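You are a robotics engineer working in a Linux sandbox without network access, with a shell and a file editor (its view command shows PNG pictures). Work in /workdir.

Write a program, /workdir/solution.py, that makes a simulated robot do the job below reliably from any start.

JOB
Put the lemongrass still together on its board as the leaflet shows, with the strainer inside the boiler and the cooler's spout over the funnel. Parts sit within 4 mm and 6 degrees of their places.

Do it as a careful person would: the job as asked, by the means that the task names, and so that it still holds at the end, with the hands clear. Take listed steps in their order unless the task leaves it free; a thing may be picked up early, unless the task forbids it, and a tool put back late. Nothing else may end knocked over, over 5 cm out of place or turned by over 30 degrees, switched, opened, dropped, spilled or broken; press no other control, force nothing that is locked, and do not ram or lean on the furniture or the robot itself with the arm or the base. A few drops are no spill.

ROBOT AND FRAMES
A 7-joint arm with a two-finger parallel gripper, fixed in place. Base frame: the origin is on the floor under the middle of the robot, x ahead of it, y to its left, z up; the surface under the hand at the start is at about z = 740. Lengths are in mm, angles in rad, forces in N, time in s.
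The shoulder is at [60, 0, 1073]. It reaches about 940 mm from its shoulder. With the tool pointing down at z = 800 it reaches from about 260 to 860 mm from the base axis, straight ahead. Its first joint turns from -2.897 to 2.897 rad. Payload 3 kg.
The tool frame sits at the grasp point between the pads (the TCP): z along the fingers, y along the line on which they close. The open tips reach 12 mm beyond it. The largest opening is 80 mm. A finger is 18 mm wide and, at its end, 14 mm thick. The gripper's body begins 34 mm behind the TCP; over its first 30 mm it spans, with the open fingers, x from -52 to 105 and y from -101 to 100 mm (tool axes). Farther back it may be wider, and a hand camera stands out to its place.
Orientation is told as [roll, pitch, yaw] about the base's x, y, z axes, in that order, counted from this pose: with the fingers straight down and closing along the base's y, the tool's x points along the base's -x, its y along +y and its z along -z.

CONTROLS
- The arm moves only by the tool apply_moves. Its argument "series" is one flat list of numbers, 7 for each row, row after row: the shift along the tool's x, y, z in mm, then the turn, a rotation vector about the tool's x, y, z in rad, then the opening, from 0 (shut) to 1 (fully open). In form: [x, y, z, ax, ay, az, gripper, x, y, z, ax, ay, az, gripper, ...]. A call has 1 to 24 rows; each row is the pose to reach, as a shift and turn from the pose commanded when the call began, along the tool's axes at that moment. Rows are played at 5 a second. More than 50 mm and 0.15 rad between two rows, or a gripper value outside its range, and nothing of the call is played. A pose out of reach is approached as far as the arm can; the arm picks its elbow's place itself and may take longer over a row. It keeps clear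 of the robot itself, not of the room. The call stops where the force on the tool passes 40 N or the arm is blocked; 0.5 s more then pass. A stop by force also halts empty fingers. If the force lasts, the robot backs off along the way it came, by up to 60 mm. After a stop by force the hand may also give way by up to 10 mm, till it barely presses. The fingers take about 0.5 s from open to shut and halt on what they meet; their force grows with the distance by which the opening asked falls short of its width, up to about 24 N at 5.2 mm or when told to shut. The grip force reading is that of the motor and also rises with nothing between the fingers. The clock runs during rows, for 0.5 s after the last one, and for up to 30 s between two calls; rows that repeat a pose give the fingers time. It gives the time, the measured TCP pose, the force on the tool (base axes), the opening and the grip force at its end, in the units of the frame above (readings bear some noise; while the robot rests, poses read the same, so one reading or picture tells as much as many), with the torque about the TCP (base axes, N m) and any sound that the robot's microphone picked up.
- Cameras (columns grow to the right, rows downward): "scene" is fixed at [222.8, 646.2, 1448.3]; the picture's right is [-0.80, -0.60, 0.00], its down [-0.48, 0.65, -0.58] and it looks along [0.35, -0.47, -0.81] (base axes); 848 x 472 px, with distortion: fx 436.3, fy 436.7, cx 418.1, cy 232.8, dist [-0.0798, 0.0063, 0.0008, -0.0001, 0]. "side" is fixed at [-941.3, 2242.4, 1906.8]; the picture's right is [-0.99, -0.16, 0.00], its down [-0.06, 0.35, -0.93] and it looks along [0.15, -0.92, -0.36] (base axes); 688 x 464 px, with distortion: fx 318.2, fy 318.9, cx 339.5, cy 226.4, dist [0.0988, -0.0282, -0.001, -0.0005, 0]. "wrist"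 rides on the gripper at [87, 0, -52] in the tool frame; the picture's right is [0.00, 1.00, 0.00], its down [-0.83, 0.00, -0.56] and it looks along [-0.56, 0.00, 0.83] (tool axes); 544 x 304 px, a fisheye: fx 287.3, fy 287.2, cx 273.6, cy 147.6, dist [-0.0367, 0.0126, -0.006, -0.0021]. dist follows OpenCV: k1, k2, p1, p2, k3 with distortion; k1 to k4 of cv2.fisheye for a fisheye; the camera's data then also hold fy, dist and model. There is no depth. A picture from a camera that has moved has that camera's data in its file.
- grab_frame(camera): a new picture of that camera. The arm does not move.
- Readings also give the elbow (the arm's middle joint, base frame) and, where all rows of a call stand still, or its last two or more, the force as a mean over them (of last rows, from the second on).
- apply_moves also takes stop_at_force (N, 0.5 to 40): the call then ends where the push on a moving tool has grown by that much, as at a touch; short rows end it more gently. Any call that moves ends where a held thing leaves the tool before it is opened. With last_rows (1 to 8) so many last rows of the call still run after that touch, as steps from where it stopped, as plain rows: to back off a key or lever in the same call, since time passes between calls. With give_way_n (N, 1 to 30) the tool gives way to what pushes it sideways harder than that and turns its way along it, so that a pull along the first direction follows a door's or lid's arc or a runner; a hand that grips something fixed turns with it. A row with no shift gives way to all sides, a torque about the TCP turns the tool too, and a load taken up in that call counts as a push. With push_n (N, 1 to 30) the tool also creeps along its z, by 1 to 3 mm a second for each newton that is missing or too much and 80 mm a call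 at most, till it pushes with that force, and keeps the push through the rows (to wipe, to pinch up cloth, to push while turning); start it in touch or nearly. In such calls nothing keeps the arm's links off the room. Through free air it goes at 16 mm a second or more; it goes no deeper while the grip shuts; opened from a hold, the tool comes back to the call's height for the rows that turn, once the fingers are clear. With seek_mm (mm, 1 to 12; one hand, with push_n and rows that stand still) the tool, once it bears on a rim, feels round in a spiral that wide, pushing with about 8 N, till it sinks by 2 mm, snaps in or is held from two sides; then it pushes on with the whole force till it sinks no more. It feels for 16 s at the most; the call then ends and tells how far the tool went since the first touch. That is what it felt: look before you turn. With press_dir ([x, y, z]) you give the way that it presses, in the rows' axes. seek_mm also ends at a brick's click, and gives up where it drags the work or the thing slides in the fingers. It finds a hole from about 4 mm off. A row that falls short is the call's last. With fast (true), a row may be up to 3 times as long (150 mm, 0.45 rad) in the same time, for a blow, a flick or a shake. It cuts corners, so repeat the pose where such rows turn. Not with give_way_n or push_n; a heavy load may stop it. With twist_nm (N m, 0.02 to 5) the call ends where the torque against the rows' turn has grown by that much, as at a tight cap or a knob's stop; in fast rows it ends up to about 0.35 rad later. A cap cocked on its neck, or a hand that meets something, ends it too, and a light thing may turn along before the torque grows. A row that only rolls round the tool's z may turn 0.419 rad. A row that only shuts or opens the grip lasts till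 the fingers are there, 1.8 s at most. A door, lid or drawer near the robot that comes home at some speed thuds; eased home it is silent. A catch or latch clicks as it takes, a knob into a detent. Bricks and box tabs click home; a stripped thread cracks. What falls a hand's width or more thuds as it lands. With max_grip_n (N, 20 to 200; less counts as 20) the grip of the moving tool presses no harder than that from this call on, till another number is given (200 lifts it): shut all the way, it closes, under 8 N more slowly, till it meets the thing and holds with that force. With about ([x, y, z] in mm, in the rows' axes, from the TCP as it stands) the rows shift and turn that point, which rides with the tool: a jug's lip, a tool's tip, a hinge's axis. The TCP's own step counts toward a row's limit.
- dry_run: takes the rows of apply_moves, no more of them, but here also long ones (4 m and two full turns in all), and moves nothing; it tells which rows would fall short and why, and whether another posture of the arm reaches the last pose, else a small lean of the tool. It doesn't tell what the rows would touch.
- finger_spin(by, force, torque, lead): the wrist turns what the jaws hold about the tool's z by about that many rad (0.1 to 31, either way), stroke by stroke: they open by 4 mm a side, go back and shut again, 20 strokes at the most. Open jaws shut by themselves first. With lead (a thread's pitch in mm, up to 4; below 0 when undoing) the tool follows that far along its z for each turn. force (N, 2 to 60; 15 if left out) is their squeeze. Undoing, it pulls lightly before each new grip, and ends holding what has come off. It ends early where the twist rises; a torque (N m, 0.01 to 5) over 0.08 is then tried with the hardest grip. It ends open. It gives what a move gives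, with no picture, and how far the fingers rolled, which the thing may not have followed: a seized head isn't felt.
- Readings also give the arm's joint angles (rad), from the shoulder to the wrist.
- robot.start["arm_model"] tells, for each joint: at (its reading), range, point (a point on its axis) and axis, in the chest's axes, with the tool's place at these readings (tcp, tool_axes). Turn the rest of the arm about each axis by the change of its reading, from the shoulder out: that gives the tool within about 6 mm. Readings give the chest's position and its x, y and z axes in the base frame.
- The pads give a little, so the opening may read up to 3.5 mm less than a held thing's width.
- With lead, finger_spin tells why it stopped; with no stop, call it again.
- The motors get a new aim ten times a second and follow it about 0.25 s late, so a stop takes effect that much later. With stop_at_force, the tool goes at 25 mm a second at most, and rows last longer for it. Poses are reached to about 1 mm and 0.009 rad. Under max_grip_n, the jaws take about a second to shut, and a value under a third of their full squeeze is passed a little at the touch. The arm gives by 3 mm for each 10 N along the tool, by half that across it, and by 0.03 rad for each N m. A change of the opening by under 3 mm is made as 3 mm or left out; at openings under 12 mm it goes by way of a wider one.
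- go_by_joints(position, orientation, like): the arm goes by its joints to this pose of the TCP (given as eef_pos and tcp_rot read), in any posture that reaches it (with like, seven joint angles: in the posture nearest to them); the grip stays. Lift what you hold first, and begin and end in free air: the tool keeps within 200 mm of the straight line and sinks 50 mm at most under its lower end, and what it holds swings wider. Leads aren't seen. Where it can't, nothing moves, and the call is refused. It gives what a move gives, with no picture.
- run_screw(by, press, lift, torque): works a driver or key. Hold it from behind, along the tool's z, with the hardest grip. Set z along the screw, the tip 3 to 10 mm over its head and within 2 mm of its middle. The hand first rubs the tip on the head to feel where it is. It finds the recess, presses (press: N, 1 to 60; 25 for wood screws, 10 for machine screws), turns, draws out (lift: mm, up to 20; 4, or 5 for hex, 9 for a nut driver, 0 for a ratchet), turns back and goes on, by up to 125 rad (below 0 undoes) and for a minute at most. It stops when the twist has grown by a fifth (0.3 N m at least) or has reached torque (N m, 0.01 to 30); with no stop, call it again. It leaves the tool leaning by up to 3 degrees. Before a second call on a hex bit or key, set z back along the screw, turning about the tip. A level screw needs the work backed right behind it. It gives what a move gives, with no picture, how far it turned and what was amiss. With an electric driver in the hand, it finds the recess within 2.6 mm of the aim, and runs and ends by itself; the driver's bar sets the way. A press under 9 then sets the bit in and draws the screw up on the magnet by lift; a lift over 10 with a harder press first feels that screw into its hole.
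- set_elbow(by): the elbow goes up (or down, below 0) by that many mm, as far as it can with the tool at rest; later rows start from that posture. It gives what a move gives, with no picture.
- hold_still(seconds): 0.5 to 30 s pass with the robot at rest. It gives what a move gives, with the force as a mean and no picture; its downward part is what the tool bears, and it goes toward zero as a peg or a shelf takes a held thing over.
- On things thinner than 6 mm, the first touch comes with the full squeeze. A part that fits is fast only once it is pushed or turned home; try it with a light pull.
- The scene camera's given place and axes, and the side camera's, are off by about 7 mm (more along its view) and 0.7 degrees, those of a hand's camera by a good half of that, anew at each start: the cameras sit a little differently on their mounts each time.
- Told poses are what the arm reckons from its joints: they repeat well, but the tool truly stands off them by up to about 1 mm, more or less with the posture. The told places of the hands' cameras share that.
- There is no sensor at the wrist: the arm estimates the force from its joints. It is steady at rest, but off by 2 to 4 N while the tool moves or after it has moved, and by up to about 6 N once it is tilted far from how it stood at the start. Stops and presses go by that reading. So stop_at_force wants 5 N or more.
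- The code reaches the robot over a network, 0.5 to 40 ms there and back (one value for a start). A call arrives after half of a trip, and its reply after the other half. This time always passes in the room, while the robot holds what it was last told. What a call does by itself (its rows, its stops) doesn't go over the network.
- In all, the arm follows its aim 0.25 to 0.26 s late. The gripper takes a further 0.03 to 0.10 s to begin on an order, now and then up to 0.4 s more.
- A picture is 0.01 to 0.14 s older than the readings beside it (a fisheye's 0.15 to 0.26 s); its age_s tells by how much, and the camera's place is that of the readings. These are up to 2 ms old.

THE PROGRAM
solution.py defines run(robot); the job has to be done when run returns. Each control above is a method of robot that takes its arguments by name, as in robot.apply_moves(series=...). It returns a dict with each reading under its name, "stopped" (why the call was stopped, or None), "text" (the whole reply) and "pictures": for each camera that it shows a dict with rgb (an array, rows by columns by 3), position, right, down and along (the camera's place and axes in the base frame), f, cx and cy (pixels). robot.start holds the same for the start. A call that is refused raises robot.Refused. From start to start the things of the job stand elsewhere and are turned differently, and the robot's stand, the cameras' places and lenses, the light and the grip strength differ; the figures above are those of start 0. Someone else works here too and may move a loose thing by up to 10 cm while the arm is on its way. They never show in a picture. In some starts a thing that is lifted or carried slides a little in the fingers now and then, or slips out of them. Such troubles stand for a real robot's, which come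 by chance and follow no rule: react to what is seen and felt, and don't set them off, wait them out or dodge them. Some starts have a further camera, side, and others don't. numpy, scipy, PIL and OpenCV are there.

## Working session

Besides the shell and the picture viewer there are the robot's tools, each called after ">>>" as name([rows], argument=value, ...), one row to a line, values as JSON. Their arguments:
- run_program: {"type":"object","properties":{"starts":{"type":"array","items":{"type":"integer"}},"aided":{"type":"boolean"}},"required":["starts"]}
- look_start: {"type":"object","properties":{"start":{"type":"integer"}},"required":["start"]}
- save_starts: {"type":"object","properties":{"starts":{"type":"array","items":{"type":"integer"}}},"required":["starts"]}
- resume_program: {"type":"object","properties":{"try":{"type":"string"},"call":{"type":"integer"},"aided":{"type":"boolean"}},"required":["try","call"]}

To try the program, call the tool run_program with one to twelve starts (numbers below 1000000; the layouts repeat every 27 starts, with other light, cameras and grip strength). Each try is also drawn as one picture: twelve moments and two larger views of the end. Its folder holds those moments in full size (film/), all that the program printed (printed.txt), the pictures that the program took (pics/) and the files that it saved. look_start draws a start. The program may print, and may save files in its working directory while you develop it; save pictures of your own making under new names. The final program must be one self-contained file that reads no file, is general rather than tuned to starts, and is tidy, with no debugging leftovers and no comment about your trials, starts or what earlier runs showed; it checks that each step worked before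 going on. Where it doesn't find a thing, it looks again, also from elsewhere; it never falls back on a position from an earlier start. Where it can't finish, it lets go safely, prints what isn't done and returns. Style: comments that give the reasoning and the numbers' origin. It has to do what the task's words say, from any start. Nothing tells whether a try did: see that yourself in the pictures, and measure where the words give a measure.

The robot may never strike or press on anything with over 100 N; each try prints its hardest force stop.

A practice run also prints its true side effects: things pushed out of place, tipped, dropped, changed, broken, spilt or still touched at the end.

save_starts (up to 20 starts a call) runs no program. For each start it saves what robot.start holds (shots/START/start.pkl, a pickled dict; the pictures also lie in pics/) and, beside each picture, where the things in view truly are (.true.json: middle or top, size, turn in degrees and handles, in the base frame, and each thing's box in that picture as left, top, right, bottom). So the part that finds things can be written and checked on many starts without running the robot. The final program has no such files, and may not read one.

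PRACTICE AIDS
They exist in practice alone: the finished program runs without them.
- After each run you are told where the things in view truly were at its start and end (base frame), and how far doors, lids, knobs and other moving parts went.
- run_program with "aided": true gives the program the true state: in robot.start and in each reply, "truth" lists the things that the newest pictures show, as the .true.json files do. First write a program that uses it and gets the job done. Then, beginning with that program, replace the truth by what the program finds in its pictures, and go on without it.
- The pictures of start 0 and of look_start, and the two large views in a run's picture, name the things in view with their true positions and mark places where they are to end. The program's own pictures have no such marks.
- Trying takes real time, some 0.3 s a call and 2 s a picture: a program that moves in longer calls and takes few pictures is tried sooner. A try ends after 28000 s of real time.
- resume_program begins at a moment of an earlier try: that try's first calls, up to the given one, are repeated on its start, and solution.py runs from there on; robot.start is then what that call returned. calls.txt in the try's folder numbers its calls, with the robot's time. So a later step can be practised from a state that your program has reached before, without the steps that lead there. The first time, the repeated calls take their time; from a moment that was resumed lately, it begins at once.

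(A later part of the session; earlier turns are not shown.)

```bash
cd /workdir && cat src/70_scene.py
```

```text
# ----------------------------------------------------------------------------
# What is where: looking, and moving about among things.
# ----------------------------------------------------------------------------

TALLEST = 120.0  # nothing but the leaflet and the still stands higher above the table
NEIGHBOUR = Shape(Slab((600, 800, 2 * TALLEST), pose((400, 0, 0))))  # other people's things, from 100 mm past a table's end
# The large things first, so that a small shape is not fitted into one of them.
SEARCH_ORDER = ("board", "leaflet", "block", "boiler", "dome", "stand", "cooler", "strainer", "lamp", "bottle",
                "funnel", "thermometer", "pipe")


class Trouble(Exception):
    """A step did not work as planned."""


class Scene:
    def __init__(self, robot):
        self.robot, self.arm = robot, Arm(robot)
        self.mount = np.eye(4)
        self.at = {}       # poses of the things that are found and not in the hand
        self.lost = {}     # where those were last that have to be sought
        self.done = set()  # the parts that are in their places
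        self.faint = set()  # things that seemed gone and were not: they show poorly where they are
        self.tried = collections.defaultdict(list)  # spots where a thing was sought and not clearly found
        self.held = self.in_hand = self.portrait = None
        self.blue = self.table = self.half = None

    def others(self, *without):
        return {name: place for name, place in self.at.items() if name not in without}

    def things(self, *without):
        return [(SHAPES[name], place) for name, place in self.others(*without).items()]

    def bounds(self):
        """The table's top, raised over all that is not found yet, the wall behind it, and the tables beside it."""
        unknown = len(self.at) + bool(self.held) < len(SHAPES)
        found = [(Beyond, pose((0, 0, TABLE + TALLEST * unknown)))]
        if self.table is not None:
            found.append((Beyond, self.table @ pose((0, self.half[1], 0), about(0, np.pi / 2))))
            found += [(NEIGHBOUR, self.table @ half @ pose((self.half[0], 0, 0))) for half in HALF_TURNS]
        return found

    def obstacles(self, *without):
        """What to keep clear of; a lost thing may still be about where it was."""
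        return self.things(*without) + [(SHAPES[name], place) for name, place in self.lost.items()] + self.bounds()

    def inland(self, points):
        """How far points are from the table's edge."""
        return (self.half - abs(carry(inverse(self.table), points)[..., :2])).min(-1)

    def look(self):
        picture = self.robot.grab_frame(camera="wrist")["pictures"]["wrist"]
        load = [(SHAPES[self.held], self.arm.tool @ self.in_hand)] if self.held else []
        return View(picture, self.arm.tool, self.arm.width, self.mount, load)

    def riders(self):
        """The fingers and what they hold, as balls in the tool's frame."""
        if not self.held:
            return finger_balls(max(self.arm.opening, self.arm.width))
        skin = carry(self.in_hand, skin_balls(self.held)[:, :3])
        return np.vstack([finger_balls(self.arm.width), np.column_stack([skin, np.zeros(len(skin))])])

    def risk(self, path):
        """What a fall of the held part would cost: more from high up, and far more near the table's edge."""
        middles = (path @ self.in_hand @ pose(SHAPES[self.held].middle))[:, :3, 3]
        return (middles[:, 2] - TABLE) / 30 + 20 * np.exp(-self.inland(middles).clip(-40) / 40)

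    def way_to(self, tool):
        legs = route(self.arm.tool, tool, self.riders(), self.obstacles(), self.risk if self.held else None)
        if legs is None:
            raise Trouble("there is no clear way for the arm")
        return legs

    def follow(self, legs, **options):
        for leg in legs:
            if not self.arm.follow(leg, stride=20 if self.held else 28, **options):
                raise Trouble(f"the arm stopped short ({self.arm.stopped or 'out of reach'})")

    def stand_back(self):
        """Go to free air, above even the leaflet.  A wound-up arm gets there only by some of the ways."""
        x, y, _ = self.arm.tool[:3, 3] - SHOULDER
        radii = (400, 620) if self.arm.joints[1] < 0 else (620, 400)  # so that the upper arm keeps its lean
        for aside, radius in itertools.product((0, 0.5, -0.5), radii):
            try:
                return self.follow(self.way_to(outward(np.arctan2(y, x) + aside, radius, TABLE + 380)))
            except Trouble:
                if self.arm.stopped:
                    raise
        raise Trouble("the arm cannot get back to free air")

    def travel(self, tool, opening=80.0):
        """Go somewhere with the empty hand; wide open, the fingers are farthest out of the picture."""
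        if self.arm.wound_up() or riding_gaps(self.arm.tool[None], finger_balls(opening), self.obstacles())[0] < 10:
            self.stand_back()
        if self.arm.wound_up():
            self.arm.unwind()
        self.arm.opening = opening
        self.follow(self.way_to(tool))

    def viewpoints(self, target, distance, subject):
        """Tool poses with room, from which the camera looks at a point unhindered."""
        pitch, yaw = (a.ravel() for a in np.meshgrid(np.radians([0, 15, -15, 30]), np.radians(np.arange(0, 360, 20))))
        axes = tool_axes(0 * pitch, pitch, yaw)
        tools = pose(target - axes @ (distance * CAMERA_ALONG + CAMERA_AT), axes)
        things, eyes = self.obstacles(), (tools @ pose(CAMERA_AT))[:, :3, 3]
        sight = gaps(np.linspace(target + 30 * unit(eyes - target), eyes, 30, axis=1), 0.0, self.things(*subject))
        room = np.minimum(arm_gaps(tools, things), riding_gaps(tools, finger_balls(80), things))
        return tools[(posture(tools).spare > 0.1) & (room > ROOM + 5) & (sight > 3)]

    def look_around(self, target, distance, count, subject=()):
        """Pictures of a point from places as far apart as can be."""
        for farther in (1, 1.25, 1.6, 2):
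            tools = self.viewpoints(target, distance * farther, subject)
            if len(tools) >= 3 * count:
                break
        if not len(tools):
            raise Trouble("there is no place to look from")
        chosen = [np.argmin(apart(tools, self.arm.tool)[1])]
        while len(chosen) < min(count, len(tools)):
            chosen.append(np.argmax(np.min([np.minimum(apart(tools, tools[k])[1], 1.6) for k in chosen], axis=0)
                                    - 0.05 * apart(tools, tools[chosen[0]])[1]))
        views = []
        for tool in sorted(tools[chosen], key=lambda tool: -posture(tool[None]).roll[0]):
            self.travel(tool)
            views.append(self.look())
        return views

    def sweep(self, bearings, radius, height, pitch):
        """Pictures from high up along an arc round the shoulder."""
        views = []
        for bearing in bearings:
            self.travel(outward(bearing, radius, height, pitch))
            views.append(self.look())
        return views

    def overview(self, turn):
        """Pictures of the whole table, from other places at each turn."""
        corners = carry(self.table, np.array([[1, -0.4, 0], [-1, -0.4, 0]]) * np.append(self.half, 0)) - SHOULDER
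        bearings = np.linspace(*np.arctan2(corners[:, 1], corners[:, 0]), 5 + turn % 2)
        return self.sweep(bearings, (640, 500, 570)[turn % 3], TABLE + 350, (0.3, 0.2, 0.0)[turn % 3])

    def search_table(self, views, names, tumbled=False):
        space = Space(views, self.blue, self.table, self.half, TALLEST)
        for name in names:
            if name not in self.at:
                score, place = find(name, space, self.at, tumbled and name in PARTS)
                if score > (SURE if name in PARTS else SEEN):
                    self.at[name] = settled(name, place, self.at)

    def calibrate(self, views):
        names = [name for name in self.at if name != "leaflet"]
        sightings = [[SHAPES[name], self.at[name], views, self.things(name), [5, 5, 0.3, 0, 0, 0.05 * (not is_round(name))]]
                     for name in names]
        calibrate(sightings, self.mount)
        self.at.update((name, sighting[1]) for name, sighting in zip(names, sightings))

    def survey(self):
        """Find the table, then the board, which also shows how the camera sits, then all else."""
        self.arm.slide_to(pose((*self.arm.tool[:2, 3], TABLE + 390), self.arm.tool[:3, :3]))
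        views = self.sweep(np.radians(np.arange(85, -66, -30)), 370, TABLE + 390, 0.2)
        self.blue = table_tints(views)
        self.table, self.half = find_table(views, self.blue)
        calibrated = False
        for turn in range(3):
            views += self.overview(turn)
            self.table, self.half = find_table(views, self.blue)
            self.search_table(views, ("board", "leaflet"))
            if "board" not in self.at or "leaflet" not in self.at:
                continue
            if not calibrated:
                views += self.look_around(carry(self.at["board"], (0, 0, 40)), 290, 4, ["board"])
                self.calibrate(views)
                self.calibrate(views)
                calibrated = True
            self.search_table(views, SEARCH_ORDER, tumbled=turn == 2)
            if len(self.at) < len(SHAPES) and "block" in self.at:  # small parts hardly stand out against its wood
                views += self.look_around(carry(self.at["block"], (0, 0, 20)), 280, 3, ["block"])
                self.search_table(views, SEARCH_ORDER)
            if len(self.at) == len(SHAPES):
                return self.calibrate(views)
        raise Trouble("not found: " + ", ".join(name for name in SHAPES if name not in self.at))

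    def locate(self, name, views, span=8.0, least=SEEN):
        """Update where a thing rests; False if it is not near where it was."""
        shape, others, place = SHAPES[name], self.things(name), self.at[name]
        freedom = [1, 1, 0, 0, 0, 0 if is_round(name) and lean(place) < 0.01 else 0.02]
        moved, better = fit(shape, slide(shape, place, views, span, span / 8, others)[0], views, freedom, others)
        place, score = fit(shape, place, views, freedom, others)
        if better > max(score + BETTER, SEEN):
            place, score = moved, better
        self.score = score
        seen = score > (GONE if name in self.faint else least)
        if seen:
            self.at[name] = place
        return seen

    def score_in_place(self, name, views):
        return in_place(name, self.at[name], views, self.others(name), least=0.6)[0]

    def notice(self, views):
        """Count the loose things as lost that the views should show and don't."""
        for name in sorted(set(self.at) - self.done - self.faint - {"leaflet", "block"}):
            if self.score_in_place(name, views) < GONE:
                self.lose(name)

    def examine(self, name, views):
        """Update the pose of a part of the still, or count it as lost; True if it is seen in its place."""
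        score, place = self.score_in_place(name, views), self.at[name]
        better, moved = confirm(name, place, views, self.others(name), True)
        if better > max(score + 1.5 * BETTER, SURE):  # it cannot have sunk into its seat
            score, self.at[name] = better, shifted(moved, UP * max(place[2, 3] - moved[2, 3], 0))
        self.score = score
        if score < (GONE if name in self.faint else SEEN):
            self.lose(name)
        elif name == "cooler" and score > SEEN:
            self.at[name] = twirl(SHAPES[name], self.at[name], views, self.things(name))
        return score > SEEN

    def study(self, name):
        """Look at a part from several sides and fit all of its pose, also which way round it is."""
        views = self.look_around(carry(self.at[name], SHAPES[name].middle), 210, 4, [name])
        score, place = max((confirm(name, guess, views, self.others(name), True)
                            for guess in (self.at[name], *lookalikes(name, self.at[name]))), key=lambda entry: entry[0])
        if name == "cooler":
            place = twirl(SHAPES[name], place, views, self.things(name))
            score, place = confirm(name, place, views, self.others(name), True)
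            place = twirl(SHAPES[name], place, views, self.things(name))
        self.score = score
        if score < SEEN:
            self.lose(name)
            raise Trouble(f"the {name} is not where it was")
        self.at[name] = settled(name, place, self.at)

    def lose(self, name):
        self.lost[name] = self.at.pop(name)
        self.done.discard(name)

    def seek(self, name, views, guesses):
        """Find a thing that was moved or has fallen: the whole table's views name a spot, a close look decides."""
        shape, tried, best = SHAPES[name], self.tried[name], (0.0, None)
        for turn in range(1, 7):
            space = Space(views, self.blue, self.table, self.half, TALLEST)
            _, place = find(name, space, self.at, name in PARTS, guesses if turn == 1 else (), tried)
            if place is not None:
                tried.append(carry(place, shape.middle))
                close = self.look_around(tried[-1], 180 + 0.7 * shape.radius, 4)
                spot = pose((*tried[-1][:2], TABLE), self.table[:3, :3])
                space = Space(close, self.blue, spot, np.full(2, 60 + shape.radius), TALLEST)
                best = max(best, find(name, space, self.at, name in PARTS, askew(name, place)), key=lambda entry: entry[0])
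                views = views + close
            self.score = best[0]
            if best[0] > SURE:
                tried.clear()
            if best[0] > (SURE if turn < 3 else SEEN):
                self.at[name] = settled(name, best[1], self.at)
                unmoved = np.all(np.less(misfit(name, best[1], self.lost.pop(name)), (4, 0.15)))
                return (self.faint.add if unmoved else self.faint.discard)(name)
            views = views + self.overview(turn)
        raise Trouble(f"the {name} is nowhere to be seen")

    def check_hand(self, view):
        """Update how the held part sits: it can slide down between the pads, or swing about them."""
        tool, view.load = view.tool, []
        down = unit(tool[2, 1] * tool[:3, 1] - UP)
        axes = np.column_stack([down, tool[:3, 1], np.cross(down, tool[:3, 1])])

        def fitted(guess):
            return fit(self.portrait, guess, [view], [1, 0.3, 0.5, 0.01, 0.02, 0.01], axes=axes, reaches=(2, 1.5))

        place, best = fitted(tool @ self.in_hand)
        self.score = best
        if best > SURE:
            self.in_hand = inverse(tool) @ place
        best = max(best + 1.5 * BETTER, SEEN)
        # A swing ends, at the latest, with the part's middle under the pads.
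        sink, _, aside = (carry(place, self.portrait.middle) - tool[:3, 3]) @ axes
        for swing in np.linspace(0, np.arctan2(aside, sink), 30) if abs(aside) > 12 else [0.0]:
            guess = shifted(tool @ pose(axes=about(1, swing)) @ inverse(tool) @ place, 14 * down)
            moved, score = fitted(slide(self.portrait, guess, [view], 16, 0.25, axes=axes.T[:1])[0])
            if score > best and (score > SURE + BETTER or not swing):
                self.in_hand, best = inverse(tool) @ moved, score
                self.score = best
            if best > SURE + BETTER:
                break
        view.load = [(SHAPES[self.held], tool @ self.in_hand)]
```

```bash
cd /workdir && cat src/80_job.py
```

```text
# ----------------------------------------------------------------------------
# The job.
# ----------------------------------------------------------------------------

HARD = 8.0       # a grip that costs more is worth an extra move to avoid
SEATED = 2.5     # mm; the height at which a part bears is known to about 1 mm
# Where to try next when a part lands on a rim: the narrowest clearances are about 1.5 mm a side.
RETRIES = [(0, 0), (0, 0)] + [(r * np.cos(a), r * np.sin(a)) for r in (1.8, 3.5) for a in np.radians([0, 180, 60, 240, 120, 300])]


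class Job(Scene):
    def __init__(self, robot):
        super().__init__(robot)
        self.moves = collections.Counter()  # how often each part was taken
        self.failed = []                    # tool poses at which something went wrong
        self.grip = self.origin = None      # how the held part was taken, and its pose then
        self.trail = []                     # the tool's poses on its way since

    def approach(self, name, grip):
        """Bring the open fingers round a part, looking twice on the way; False if it isn't there."""
        for back, span in (STANDOFF * 3 / 4, 8), (STANDOFF / 4, 4):
            view = self.look()
            if not self.locate(name, [view], span):
                return False
            self.notice([view])
            if self.lost:
                return False
            self.follow([straight(self.arm.tool, backed(self.at[name] @ grip.tool, back))])
        tool = self.at[name] @ grip.tool
        return self.arm.creep_to(tool, 4, 10) or apart(self.arm.tool, tool)[0] < 2.5

    def take(self, name, grip):
        arm, standoff = self.arm, backed(grip.place @ grip.tool, STANDOFF)
        self.at[name] = grip.place
        self.travel(standoff, grip.opening)
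        if self.approach(name, grip):
            arm.shut_on(grip.width)
        if arm.opening or not grip.width - 5 < arm.width < grip.width + 2:
            if not self.lost:
                self.failed.append(grip.place @ grip.tool)
                self.lose(name)
            arm.set_fingers(grip.opening)
            arm.slide_to(standoff, stride=10)
            raise Trouble(f"the {name} could not be taken: things are not where they were")
        # The fingers have drawn the part to their middle.
        band = min((band.frame for band in PARTS[name].holds if band.width == grip.width),
                   key=lambda frame: apart(self.at[name] @ frame, arm.tool)[0])
        aside = carry(inverse(arm.tool) @ self.at[name], band[:3, 3])[1]
        self.origin = shifted(self.at.pop(name), -aside * arm.tool[:3, 1])
        self.portrait = Portrait(self.look(), SHAPES[name], self.origin)
        self.held, self.grip, self.in_hand = name, grip, inverse(arm.tool) @ self.origin
        self.done.discard(name)
        self.faint.discard(name)
        self.moves[name] += 1
        self.trail = [shifted(arm.tool, UP * LIFT)]
        self.follow([straight(arm.tool, self.trail[0])])
        self.watch()

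    def watch(self):
        """Take a picture, and make sure that the held part is still well in the fingers."""
        if self.dropped():
            raise Trouble(f"the {self.held} left the fingers")
        view = self.look()
        self.check_hand(view)
        if apart(inverse(self.in_hand), self.grip.tool)[0] > 10:  # the pads are 20 mm long
            raise Trouble(f"the {self.held} has slid to the fingers' tips")
        return view

    def bring(self, goals, rise):
        """Carry the held part to above the goal that suits its grip best; returns that goal and a picture."""
        for _ in range(3):
            grip = inverse(self.in_hand)
            cost = strain(goals, grip, self.grip.opening, rise, self.obstacles(), self.failed)
            if not np.isfinite(cost.min()):
                raise Trouble(f"the {self.held} cannot be put down as it is held")
            goal = goals[np.argmin(cost + 0.4 * apart(goals @ grip, self.arm.tool)[1])]
            legs = self.way_to(shifted(goal, UP * rise) @ grip)
            self.trail += [tool for leg in legs for tool in leg]
            # An empty board may have been pushed aside meanwhile, so the first part goes ready for a touch.
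            self.follow(legs, **({} if self.done else {"stop_at_force": 12}))
            view = self.watch()
            if misfit(self.held, self.arm.tool @ self.in_hand, goal)[1] < 0.08:
                return goal, view
        raise Trouble(f"the {self.held} keeps swinging in the fingers")

    def dropped(self):
        return "left the tool" in (self.arm.stopped or "") or self.arm.width < max(self.grip.width - 7, 1)

    def shed(self):
        """Give up a part that has slipped.  The fingers may have caught a thinner piece of it; then it is set down."""
        arm, things = self.arm, self.obstacles()
        tools = shifted(arm.tool, np.outer(np.arange(0, -400, -3), UP))
        landing = np.argmax(riding_gaps(tools @ self.in_hand, skin_balls(self.held), things) < -2)
        self.lost[self.held], self.held = tools[landing] @ self.in_hand, None
        arm.set_fingers(0)
        if arm.width > 1.5:
            tight = np.minimum(arm_gaps(tools, things), riding_gaps(tools, finger_balls(self.grip.opening), things)) < 2
            arm.creep_to(tools[min(landing, max(np.argmax(tight) - 1, 0))], 2, 6)
            arm.set_fingers(self.grip.opening)
            arm.slide_to(tools[0], stride=10)

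    def lower(self, goal):
        """Lower the held part towards a goal until it bears; returns how far above the goal that was."""
        arm, tool = self.arm, goal @ inverse(self.in_hand)
        self.follow([straight(arm.tool, shifted(tool, UP * max(arm.tool[2, 3] - tool[2, 3], 6)))])
        if arm.creep_to(shifted(tool, UP * 5), 2.5, 6):
            arm.creep_to(shifted(tool, -UP * 12), 1, 6)
        if self.dropped():
            raise Trouble(f"the {self.held} left the fingers")
        if arm.tool[2, 3] - tool[2, 3] > SEATED:  # it may only have slid in the fingers
            self.check_hand(self.look())
        return (arm.tool @ self.in_hand)[2, 3] - goal[2, 3]

    def release(self, place, least=GONE):
        """Let go and look whether the part has stayed; one on the table is looked at again before it is taken."""
        name, self.held = self.held, None
        self.at[name] = place
        self.arm.set_fingers(self.grip.opening)
        self.follow([straight(self.arm.tool, backed(self.arm.tool, STANDOFF / 4))])
        self.follow([straight(self.arm.tool, backed(self.arm.tool, STANDOFF * 3 / 4))])
        if not self.locate(name, [self.look()], 4, least) or apart(self.at[name], place)[0] > 3:
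            self.lose(name)
            raise Trouble(f"the {name} did not stay where it was put")

    def aim(self, name):
        """A part's seat, drawn towards its place on the board so that small errors don't add up along a stack."""
        seat, ideal = seat_of(name, self.at), {"board": self.at["board"]}
        for other in PARTS:
            ideal[other] = seat_of(other, ideal)
        play = 0.0 if name in ("pipe", "thermometer") else 1.0
        return shifted(seat, np.clip((ideal[name] - seat)[:3, 3] / 2, -play, play) * (1, 1, 0))

    def put_in(self):
        name, rise = self.held, PARTS[self.held].rise
        goal, view = self.bring(spun(name, seat_of(name, self.at)), rise)
        for count, offset in enumerate(RETRIES):
            if count < 2:
                if count:
                    view = self.look()
                # The held part may hide most of a seat, so one that can't be made out gets a try all the same.
                seen = [self.locate(support, [view], 5, GONE if self.done else SEEN) for support in supports(name)]
                if not any(seen) and (count or not self.done):
                    raise Trouble(f"the {name}'s seat is not where it was")
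            seat = self.aim(name)
            goal = pose(seat[:3, 3] + (*offset, 0), (goal if is_round(name) else seat)[:3, :3])
            self.short = self.lower(goal)
            if self.short < -SEATED - 1:
                break  # it went past its seat, so it is not held as it was thought to be
            if self.short < min(PARTS[name].rim / 2, 10):  # a deep seat leaves room for a slide that was not seen
                self.release(goal, SEEN)
                return self.done.add(name)
            self.follow([straight(self.arm.tool, shifted(self.arm.tool, UP * 8))])
        raise Trouble(f"the {name} does not go in")

    def put_down(self, goals):
        goal, _ = self.bring(goals, ROOM)
        if self.lower(goal) > 2 * SEATED:
            raise Trouble(f"something is in the way under the {self.held}")
        self.release(goal)

    def put_back(self):
        """Return the held part to where it came from, by the way that has just proved clear."""
        self.failed += [self.arm.tool, self.origin @ inverse(self.in_hand)]
        distances, angles = apart(np.array(self.trail), self.arm.tool)
        self.trail = self.trail[:np.argmin(distances + 100 * angles) + 1]
        self.follow([np.array([self.arm.tool, *self.trail[::-1]])])
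        self.check_hand(self.look())
        level = carry(self.origin, SHAPES[self.held].skin)[:, 2].min()
        place = resting(self.held, self.trail[0] @ self.in_hand, level)
        self.lower(place)
        self.release(place)

    def finished_still(self):
        at = dict(self.at)
        for name in PARTS:
            at[name] = at[name] if name in self.done else seat_of(name, at)
        return at

    def awkwardness(self, name, spots):
        """How badly spots on the table suit a part: out of easy reach, near its edge, or near a thing or the finished still."""
        taken = [(other, place) for at in (self.at, self.finished_still()) for other, place in at.items()
                 if other != name]
        skins = np.vstack([carry(place, SHAPES[other].skin[::6])[:, :2] for other, place in taken])
        free = np.array([np.linalg.norm(skins - spot[:2], axis=1).min() for spot in spots]) - SHAPES[name].radius
        return (abs(np.linalg.norm(spots[:, :2], axis=1) - 560) / 100
                + 8 * np.exp(-free / 50) + 8 * np.exp(-self.inland(spots) / 50))

    def spare_places(self, name, attitudes=np.eye(3)[None]):
        """Poses for a part on three free spots of the table."""
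        lines = [np.arange(-h, h, 25) for h in self.half]
        spots = carry(self.table, np.stack(np.meshgrid(*lines, [0]), -1).reshape(-1, 3))
        cost = self.awkwardness(name, spots) + np.linalg.norm(spots - self.at[name][:3, 3], axis=1) / 300
        chosen = []
        for spot in spots[np.argsort(cost)]:
            if len(chosen) < 3 and all(np.linalg.norm(spot - other) > 90 for other in chosen):
                chosen.append(spot)
        places = pose(np.array(chosen))[:, None] @ SPINS
        places = places[:, :, None] @ pose(axes=attitudes) @ pose(-SHAPES[name].middle)
        return resting(name, places.reshape(-1, 4, 4), TABLE)

    def plan(self, name, goals, spare=9.0, without=(), for_seat=False):
        places = spun(name, self.at[name])
        return best_grip(name, places, goals, self.obstacles(name, *without), self.failed, spare, for_seat)

    def plan_aside(self, name):
        goals = self.spare_places(name)
        return self.plan(name, goals), goals

    def set_aside(self, name, grip, goals):
        if grip is NO_GRIP:
            raise Trouble(f"the {name} cannot be reached")
        self.take(name, grip)
        self.put_down(goals)

    def fetch_early(self, todo):
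        """Bring forward a part that the growing still would put out of reach; True if one was moved."""
        still = self.finished_still()
        for turn, name in enumerate(todo):
            at = {**self.others(name), **{other: still[other] for other in todo[:turn]}}
            later = [(SHAPES[other], at[other]) for other in at] + self.bounds()
            places = spun(name, self.at[name])
            if turn and self.moves[name] < 4 and best_grip(name, places, spun(name, still[name]), later, for_seat=True).cost > HARD:
                goals = self.as_it_lies(name)
                grip = self.plan(name, goals)
                if grip.cost + 2 < best_grip(name, places, goals, later, self.failed).cost:
                    self.take(name, grip)
                    self.put_down(goals)
                    return True
        return False

    def as_it_lies(self, name):
        """Poses on free spots with the lean that a part has now."""
        tilt = lean(self.at[name])
        return self.spare_places(name, about(1, np.array([tilt, -tilt])) if is_round(name) else self.at[name][None, :3, :3])

    def detours(self, name):
        """Sets of poses in which a part may be put down on the way, and the cost of what then remains to be done."""
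        tilt, standing = lean(self.at[name]), self.spare_places(name)
        yield standing, 3 if tilt > 0.1 else 1 + 2 * self.moves[name]
        if tilt > 0.1:  # it may be easier to stand it up from another spot, or turned another way
            after = best_grip(name, self.as_it_lies(name), standing, self.obstacles(name), self.failed)
            if after is not NO_GRIP:
                yield after.place[None], after.cost + 4
        if tilt > 2:  # the hand cannot turn it over in one go
            yield self.spare_places(name, about(1, np.radians([90, -90]))), 7

    def install(self, name):
        """Put a part in, or take a step towards that: stand it up, or clear the way to it."""
        if not is_round(name) or lean(self.at[name]) > 0.01:
            self.study(name)
        for spare in (9.0, 4.0):
            grip = self.plan(name, spun(name, seat_of(name, self.at)), spare, for_seat=True)
            cost, places = grip.cost, None
            for spots, rest in self.detours(name) if cost > HARD else ():
                aside = self.plan(name, spots, spare) if rest < cost else NO_GRIP
                if aside.cost + rest < cost:
                    grip, cost, places = aside, aside.cost + rest, spots
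            if grip is not NO_GRIP:
                self.take(name, grip)
                return self.put_in() if places is None else self.put_down(places)
        self.clear_way(name)

    def clear_way(self, name):
        """Set aside the nearest of the loose parts without which a part could be taken."""
        loose = sorted(set(PARTS) - self.done - {name}, key=lambda other: apart(self.at[other], self.at[name])[0])
        places = np.vstack([self.spare_places(name), self.as_it_lies(name)])
        for gone in [[other] for other in loose[:4]] + [loose[:4]]:
            if self.plan(name, places, 4.0, gone) is not NO_GRIP:
                for other in gone:
                    grip, spots = self.plan_aside(other)
                    if grip is not NO_GRIP and self.moves[other] < 3:
                        return self.set_aside(other, grip, spots)
        self.nudge(name)

    def nudge(self, name):
        """Sweep a part that cannot be taken towards open table with the shut fingers."""
        place, things = self.at[name], self.obstacles(name)
        middle = carry(place, filling(name).mean(0))
        level = carry(place, SHAPES[name].skin)[:, 2].min()
        strokes = [stroke for way in SPINS[:, :3, 0] if (stroke := self.stroke(name, middle, level, way, things))]
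        self.lose(name)  # if nothing else, a closer look may show that it lies otherwise
        if not strokes:
            raise Trouble(f"the {name} cannot be reached")
        _, start, end = min(strokes, key=lambda stroke: stroke[0])
        self.travel(backed(start, STANDOFF), 0.0)
        if self.arm.creep_to(start, 4, 8):
            self.arm.creep_to(end, 3, 8)
        self.arm.slide_to(backed(self.arm.tool, STANDOFF), stride=10)
        raise Trouble(f"the {name} had to be pushed clear")

    def stroke(self, name, middle, level, way, things):
        """The cost and the end poses of the best push of a part in one direction; None if there is none."""
        place, fingers = self.at[name], finger_balls(0)
        shifts = np.outer(np.arange(0, 101, 10), way)
        room = riding_gaps(shifted(place, shifts + 3 * UP), skin_balls(name), self.things(name))
        shifts = shifts[np.minimum.accumulate(room) > min(room[0], 3) - 1]
        offsets = carry(place, SHAPES[name].skin) - middle
        behind = (offsets @ -way)[abs(offsets @ np.cross(UP, way)) < 15].max() + 22  # the tips are 18 by 28 mm
        pitch, yaw = (a.ravel() for a in np.meshgrid(np.radians([0, 15, -15, 30, 45]), np.radians(np.arange(0, 360, 15))))
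        axes = tool_axes(0 * pitch, pitch, yaw)
        starts = pose(middle - behind * way - 8 * axes[:, :, 2], axes)
        starts[:, 2, 3] = level + 4 - (axes[:, 2] @ fingers[:, :3].T).min(1)
        cost, best = stretch(starts, 0), (np.inf,)
        for tools in starts, backed(starts, STANDOFF / 3), backed(starts, STANDOFF):
            among = things + [(SHAPES[name], place)]
            cost[np.minimum(arm_gaps(tools, among) - 3, riding_gaps(tools, fingers, among)) < 2] = np.inf
        gains = self.awkwardness(name, middle + shifts) - self.awkwardness(name, middle[None])
        for shift, gain in zip(shifts[1:], gains[1:]):
            ends = shifted(starts, shift + 10 * way)
            for tools in ends, backed(ends, STANDOFF / 2):
                fair = np.isfinite(cost)
                tight = np.minimum(arm_gaps(tools[fair], things) - 3, riding_gaps(tools[fair], fingers, things)) < 2
                cost[fair] += np.where(tight | (posture(tools[fair]).spare < 0), np.inf, 0)
            k = cost.argmin()
            total = gain + cost[k] / 4
            if np.linalg.norm(shift) > 25 and total < best[0]:
                best = total, starts[k], ends[k]
        return best if np.isfinite(best[0]) else None

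    def seated(self, name):
        """Whether a part is in its place; a fit to a few pictures is good to about 1.5 mm and 2 degrees."""
        if not all(other in self.at and (other in self.done or other == "board") for other in supports(name)):
            return False
        distance, angle = misfit(name, self.at[name], seat_of(name, self.at))
        return distance < 3.8 and angle < np.radians(5.5)

    def inspect(self):
        """Look at the still from all round; what is not in its place no longer counts as done."""
        top = max(self.at[name][2, 3] for name in self.done | {"board"})
        views = self.look_around(np.append(self.at["board"][:2, 3], (top + TABLE) / 2 + 20), 290, 5, list(self.at))
        before = self.at["board"]
        if not self.locate("board", views, 12):
            self.lose("board")
            return views
        for name in self.done:
            self.at[name] = self.at["board"] @ inverse(before) @ self.at[name]
        sound = set()  # what carries a part that is unmoved is in its place too, however little of it shows
        for name in reversed(PARTS):
            if name in self.done and (name in sound or self.examine(name, views) and self.seated(name)):
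                sound.update((name, *supports(name)))
        for name in PARTS:
            if name in self.done - sound and not self.seated(name):
                self.done.discard(name)
        return views

    def recover(self):
        """After trouble: free the hand, find what has gone, and see whether the still has suffered."""
        if self.held and self.dropped():
            self.shed()
        elif self.held:
            self.put_back()
        views = self.overview(0)
        self.notice(views)
        if self.done and "board" in self.at:
            views += self.inspect()
        while self.lost:
            name = min(self.lost, key=SEARCH_ORDER.index)
            last, fits = self.lost[name], name in PARTS and all(other in self.at for other in supports(name))
            self.seek(name, views, [last, seat_of(name, self.at)] if fits else [last])
            if name == "board" and self.done:
                for part in self.done:
                    self.at[part] = self.at["board"] @ inverse(last) @ self.at[part]
                self.inspect()
        for name in PARTS:  # it may have fallen into its place
            if name not in self.done and self.seated(name):
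                self.done.add(name)

    def uppermost(self, name):
        """The last of the parts that keep a part from going in or out, or None."""
        top = None
        while name in UNDER:
            name = UNDER[name]
            if apart(self.at[name], seat_of(name, self.at))[0] < 25:
                top = name
        return top

    def build(self):
        troubled = False
        for _ in range(60):
            try:
                if troubled:
                    self.recover()
                if len(self.done) == len(PARTS):
                    self.inspect()
                todo, troubled = [name for name in PARTS if name not in self.done], bool(self.lost)
                if not todo:
                    return
                if troubled:
                    continue
                if top := self.uppermost(todo[0]):
                    self.set_aside(top, *self.plan_aside(top))
                elif not self.fetch_early(todo):
                    self.install(todo[0])
            except Trouble as trouble:
                self.note(trouble)
                troubled = True
```

```bash
cd /workdir && cat dev/t_run.py dev/t_drop.py dev/t_cfg.py dev/sum.sh dev/story.sh dev/t_nudge.py; ls runs | tail -30; df -h /workdir | tail -1
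```

```text
import pickle, time, traceback
NAMES={'still board':'board','spirit lamp':'lamp','black pot stand':'stand','copper boiler':'boiler','lemongrass strainer':'strainer','copper dome':'dome','amber bottle':'bottle','small funnel':'funnel','copper cooler':'cooler','copper pipe':'pipe','thermometer':'thermometer','drilled block':'block','leaflet':'leaflet'}
def true_pose(t):
    n=NAMES[t['name']]; y=np.radians(t['yaw']); P=upright(*t['centre'][:2],t['foot_top_z'][0],y)
    if n=='cooler': P=P@pose((-24,0,0))
    return P
F=open('log.txt','w'); J=open('joints.txt','w')
def log(*a): print(*a,file=F,flush=True)
def f1(v): return '('+' '.join('%.1f'%x for x in v)+')'
class Spy:
    """Passes calls on; keeps the truth for the log only."""
    def __init__(s,r): s.r=r; s.start=r.start; s.Refused=r.Refused; s.T={}; s.raw={}; s.note(r.start); s.shots=[]; s.n=0; s.last=r.start; s.tag=''; s.hook=None
    def note(s,rep):
        for t in rep.get('truth') or []:
            if t['name'] in NAMES: s.T[NAMES[t['name']]]=true_pose(t); s.raw[NAMES[t['name']]]=t
    def grab_frame(s,**k):
        rep=s.r.grab_frame(**k); s.n+=1; s.note(rep); j=s.job
        s.shots.append(dict(pic=rep['pictures']['wrist'],truth=rep.get('truth'),tool=j.arm.tool,width=j.arm.width,held=j.held,in_hand=j.in_hand,at=dict(j.at),lost=dict(j.lost),done=set(j.done),blue=j.blue,table=j.table,half=j.half,mount=j.mount.copy(),n=s.n,tag=s.tag)); return rep
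    def go_by_joints(s,**k):
        q=s.last['joint angles']; rep=s.r.go_by_joints(**k); s.n+=1; s.last=rep; log('      unwind',s.n,f1(q),f1(rep['joint angles']),rep['stopped']); return rep
    def apply_moves(s,**k):
        rep=s.hook and s.hook(s,k) or s.r.apply_moves(**k); s.n+=1; s.last=rep
        print(s.n,s.tag.replace(' ','_'),int(bool(s.job.held)),*rep['eef_pos'],*rep['tcp_rot'],*rep['joint angles'],*rep['elbow'],file=J,flush=True)
        extra=[l for l in rep['text'].split('\n') if not l.startswith(('t:','eef_pos','tcp_rot','contact_force','moment','width','grasp_force','joint','elbow','chest','mean','stops so far'))]
        if rep['stopped'] or any(extra): log('      call',s.n,'t',rep['t'],'|'.join(extra).replace('the force on the tool changed by as much as was asked; the commanded pose now lies on the row\'s line, as far along as the tool got','force')[:130],'F',rep['contact_force'],'w',rep['width'])
        return rep
_catch=Arm.catch_up
def catch(s,tool):
    if not s.stopped: log('      catch up','%.1f %.3f'%apart(s.tool,tool),f1(s.joints))
    return _catch(s,tool)
Arm.catch_up=catch
class Dev(Job):
    troubles=0
    def err(s,name,place):
        T=s.robot.T.get(name)
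        if T is None: return 'tilt %.0f'%np.degrees(lean(place))
        t=s.robot.raw[name]
        if t['tilt']>4: return 'mid %s true %s tilt %.0f/%d'%(f1(carry(place,SHAPES[name].middle)),f1(t['centre']),np.degrees(lean(place)),t['tilt'])
        return 'err '+f1((place-T)[:3,3])+('' if is_round(name) else ' yaw %.1f'%np.degrees(wrap(heading(place)-heading(T))))+' tilt %.0f/%d'%(np.degrees(lean(place)),t['tilt'])
    def note(s,t):
        log('TROUBLE',s.robot.n,str(t)[:75],f1(s.arm.tool[:3,3])); s.troubles+=1
        if s.troubles>globals().get('LIMIT',7): raise RuntimeError('too many')
    def locate(s,name,*a):
        was=s.at[name]; ok=super().locate(name,*a)
        log('   locate',s.robot.n,name,ok,'%.2f'%s.score,'moved',f1((s.at[name]-was)[:3,3]),s.err(name,s.at[name])); return ok
    def check_hand(s,view):
        was=s.in_hand; ok=super().check_hand(view) or ""
        log('   hand',s.robot.n,ok,'%.2f'%s.score,'slid',f1((s.in_hand-was)[:3,3]),f1(np.degrees(Rotation.from_matrix(s.in_hand[:3,:3]@was[:3,:3].T).as_rotvec())),s.err(s.held,view.tool@s.in_hand),'w',s.arm.width); return ok
    def examine(s,name,views):
        was=s.at[name]; ok=super().examine(name,views); p=s.at.get(name,s.lost.get(name))
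        d,a=misfit(name,p,seat_of(name,s.at)) if all(o in s.at for o in supports(name)) else (-1,0)
        log('   examine',s.robot.n,name,ok,'%.2f'%s.score,'misfit %.1f %.1f'%(d,np.degrees(a)),s.err(name,p)); return ok
    def lose(s,name):
        log('   lose',s.robot.n,name,s.err(name,s.at[name])); return super().lose(name)
    def put_back(s):
        log('   back'); return super().put_back()
    def inspect(s):
        s.robot.tag='inspect'; return super().inspect()
    def study(s,name):
        s.robot.tag='study '+name; r=super().study(name); log('   study',s.robot.n,name,'%.2f'%s.score,s.err(name,s.at[name])); return r
    def seek(s,name,*a):
        s.robot.tag='seek '+name; r=super().seek(name,*a); log('   seek',s.robot.n,name,'%.2f'%s.score,s.err(name,s.at[name])); return r
    def take(s,name,grip):
        s.robot.tag=name; log(name,'call',s.robot.n,'t',s.robot.last['t'],'cost %.1f lean %.0f pitch %.0f width %.0f'%(grip.cost,np.degrees(np.pi-lean(grip.place@grip.tool)),np.degrees(np.pi-lean(grip.tool)),grip.width)); return super().take(name,grip)
    def lower(s,goal):
        r=super().lower(goal); log('   lower %.1f'%r); return r
    def put_down(s,goals):
        log('   aside'); return super().put_down(goals)
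    def release(s,place,*a):
        n=s.held; super().release(place,*a); T=s.robot.T
        if n in T and 'board' in T: log('   rel',f1(carry(inverse(T['board']),T[n][:3,3])),'yaw %.0f'%np.degrees(wrap(heading(T[n])-heading(T['board']))))
def run(robot):
    spy=Spy(robot); job=spy.job=Dev(spy); spy.tag='survey'; t0=time.process_time()
    if 'HOOK' in globals(): spy.hook=HOOK
    try:
        job.survey()
        log('survey',spy.n,'cpu %.0f'%(time.process_time()-t0),'mount',f1(job.mount[:3,3]),f1(np.degrees(Rotation.from_matrix(job.mount[:3,:3]).as_rotvec())),' '.join(n[:4]+' '+job.err(n,job.at[n]) for n in job.at if n in spy.T and (apart(job.at[n],spy.T[n])[0]>2.5 or n in('cooler','pipe'))))
        job.build(); job.stand_back(); T=spy.T; log('final',' '.join('%s %.1f'%(n[:4],misfit(n,T[n],seat_of(n,T))[0]) for n in PARTS))
    except Exception: log(traceback.format_exc()); print('crash')
    print(len(job.done),job.troubles); log('end',len(job.done),'t',spy.last['t'],'cpu %.0f'%(time.process_time()-t0))
    pickle.dump(spy.shots,open('shots.pkl','wb'))
LIMIT=24
DROPPED=set(); RNG=None
def HOOK(spy,k):
    """Practice only: open the fingers on the way, to test the recovery."""
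    global RNG
    j=spy.job; rows=np.array(k['series']).reshape(-1,7)
    if RNG is None: RNG=np.random.default_rng(SEED+int(abs(spy.start['eef_pos'][0]*10)))
    if not j.held or j.held in DROPPED or j.held not in WHICH or np.linalg.norm(rows[-1,:3])<70 or len(rows)<6: return None
    DROPPED.add(j.held); f=RNG.uniform(*FRACTION); d=np.linalg.norm(rows[:,:3],axis=1); at=int(np.argmax(d>=f*d[-1]))
    rows=rows[:at+3].copy(); rows[at:,6]=min(1,(j.arm.width+24)/80)
    spy.r.apply_moves(series=rows.ravel().tolist()); spy.r.apply_moves(series=[0,0,0,0,0,0,rows[-1,6]]*2)
    up=inverse(j.arm.tool)[:3,:3]@UP
    rep=dict(spy.r.apply_moves(series=[0,0,0,0,0,0,0])); spy.n+=2
    rep['stopped']='the held thing left the tool'; log('DROP',j.held,'%.2f'%f); return rep
SEED=1; FRACTION=(0.05,0.6); WHICH=set(PARTS)
#!/bin/bash
# usage: sum.sh RUN
for d in /workdir/runs/$1_start*; do echo "== $(basename $d) $(grep -h '^end' $d/log.txt) $(grep -h '^final' $d/log.txt | tr ' ' '\n' | grep '^[0-9]' | sort -n | tail -1)"; grep "TROUBLE\|Error\|   seek\|   lose" $d/log.txt | sed 's/the arm stopped short (stopped in row//; s/ the command.*//' | cut -c1-${2:-120} | head -${3:-8}; done
#!/bin/bash
# usage: story.sh RUN_start [from-regex] [lines]
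sed -n "/${2:-survey}/,\$p" /workdir/runs/$1/log.txt | grep -v "^      \|   hand\|   locate\|examine.*\(True\|nan\)\|   rel\|   lower -\?[01]\.\|held thing left\|^survey" | sed 's/ t [0-9.]* cost/ cost/; s/TROUBLE/T/; s/ things are not where they were//; s/ ([-0-9. ]*)$//' | cut -c1-110 | head -${3:-70}
from lib import *
import time
H=pickle.load(open('hard0.pkl','rb'))+pickle.load(open('hard1.pkl','rb'))
for i,(st,n,at,done,ok) in enumerate(H):
    if ok!='NO' or i%2!=int(sys.argv[1]): continue
    j=job_of(st); j.at=at; j.done=done; out=[]; t=time.time()
    for k in range(4):
        p=at[n]; mid=carry(p,filling(n).mean(0)); th=j.obstacles(n)
        S=[s for w in SPINS[:,:3,0] if (s:=j.stroke(n,mid,TABLE,w,th))]
        if not S: out.append('none'); break
        c,a,b=min(S,key=lambda s:s[0]); d=(b-a)[:3,3]; d=d-10*unit(d); at[n]=shifted(p,d); out.append('%d:%.1f/%d'%(len(S),c,np.linalg.norm(d)))
        if j.plan(n,j.as_it_lies(n),4.0) is not NO_GRIP: out.append('OK'); break
    print(i,st,n[:5],*out,'%.0fs'%(time.time()-t),flush=True)
020_start24
021_start24
022_start0
022_start11
022_start12
022_start13
022_start14
022_start3
022_start7
022_start9
023_start15
023_start16
023_start17
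023_start9
024_start9
025_start15
025_start18
025_start20
025_start21
025_start22
025_start24
025_start25
025_start26
025_start9
026_start18
026_start20
026_start25
026_start9
027_start28
027_start30
/dev/vda        252G  7.1G   75G   9% /
```

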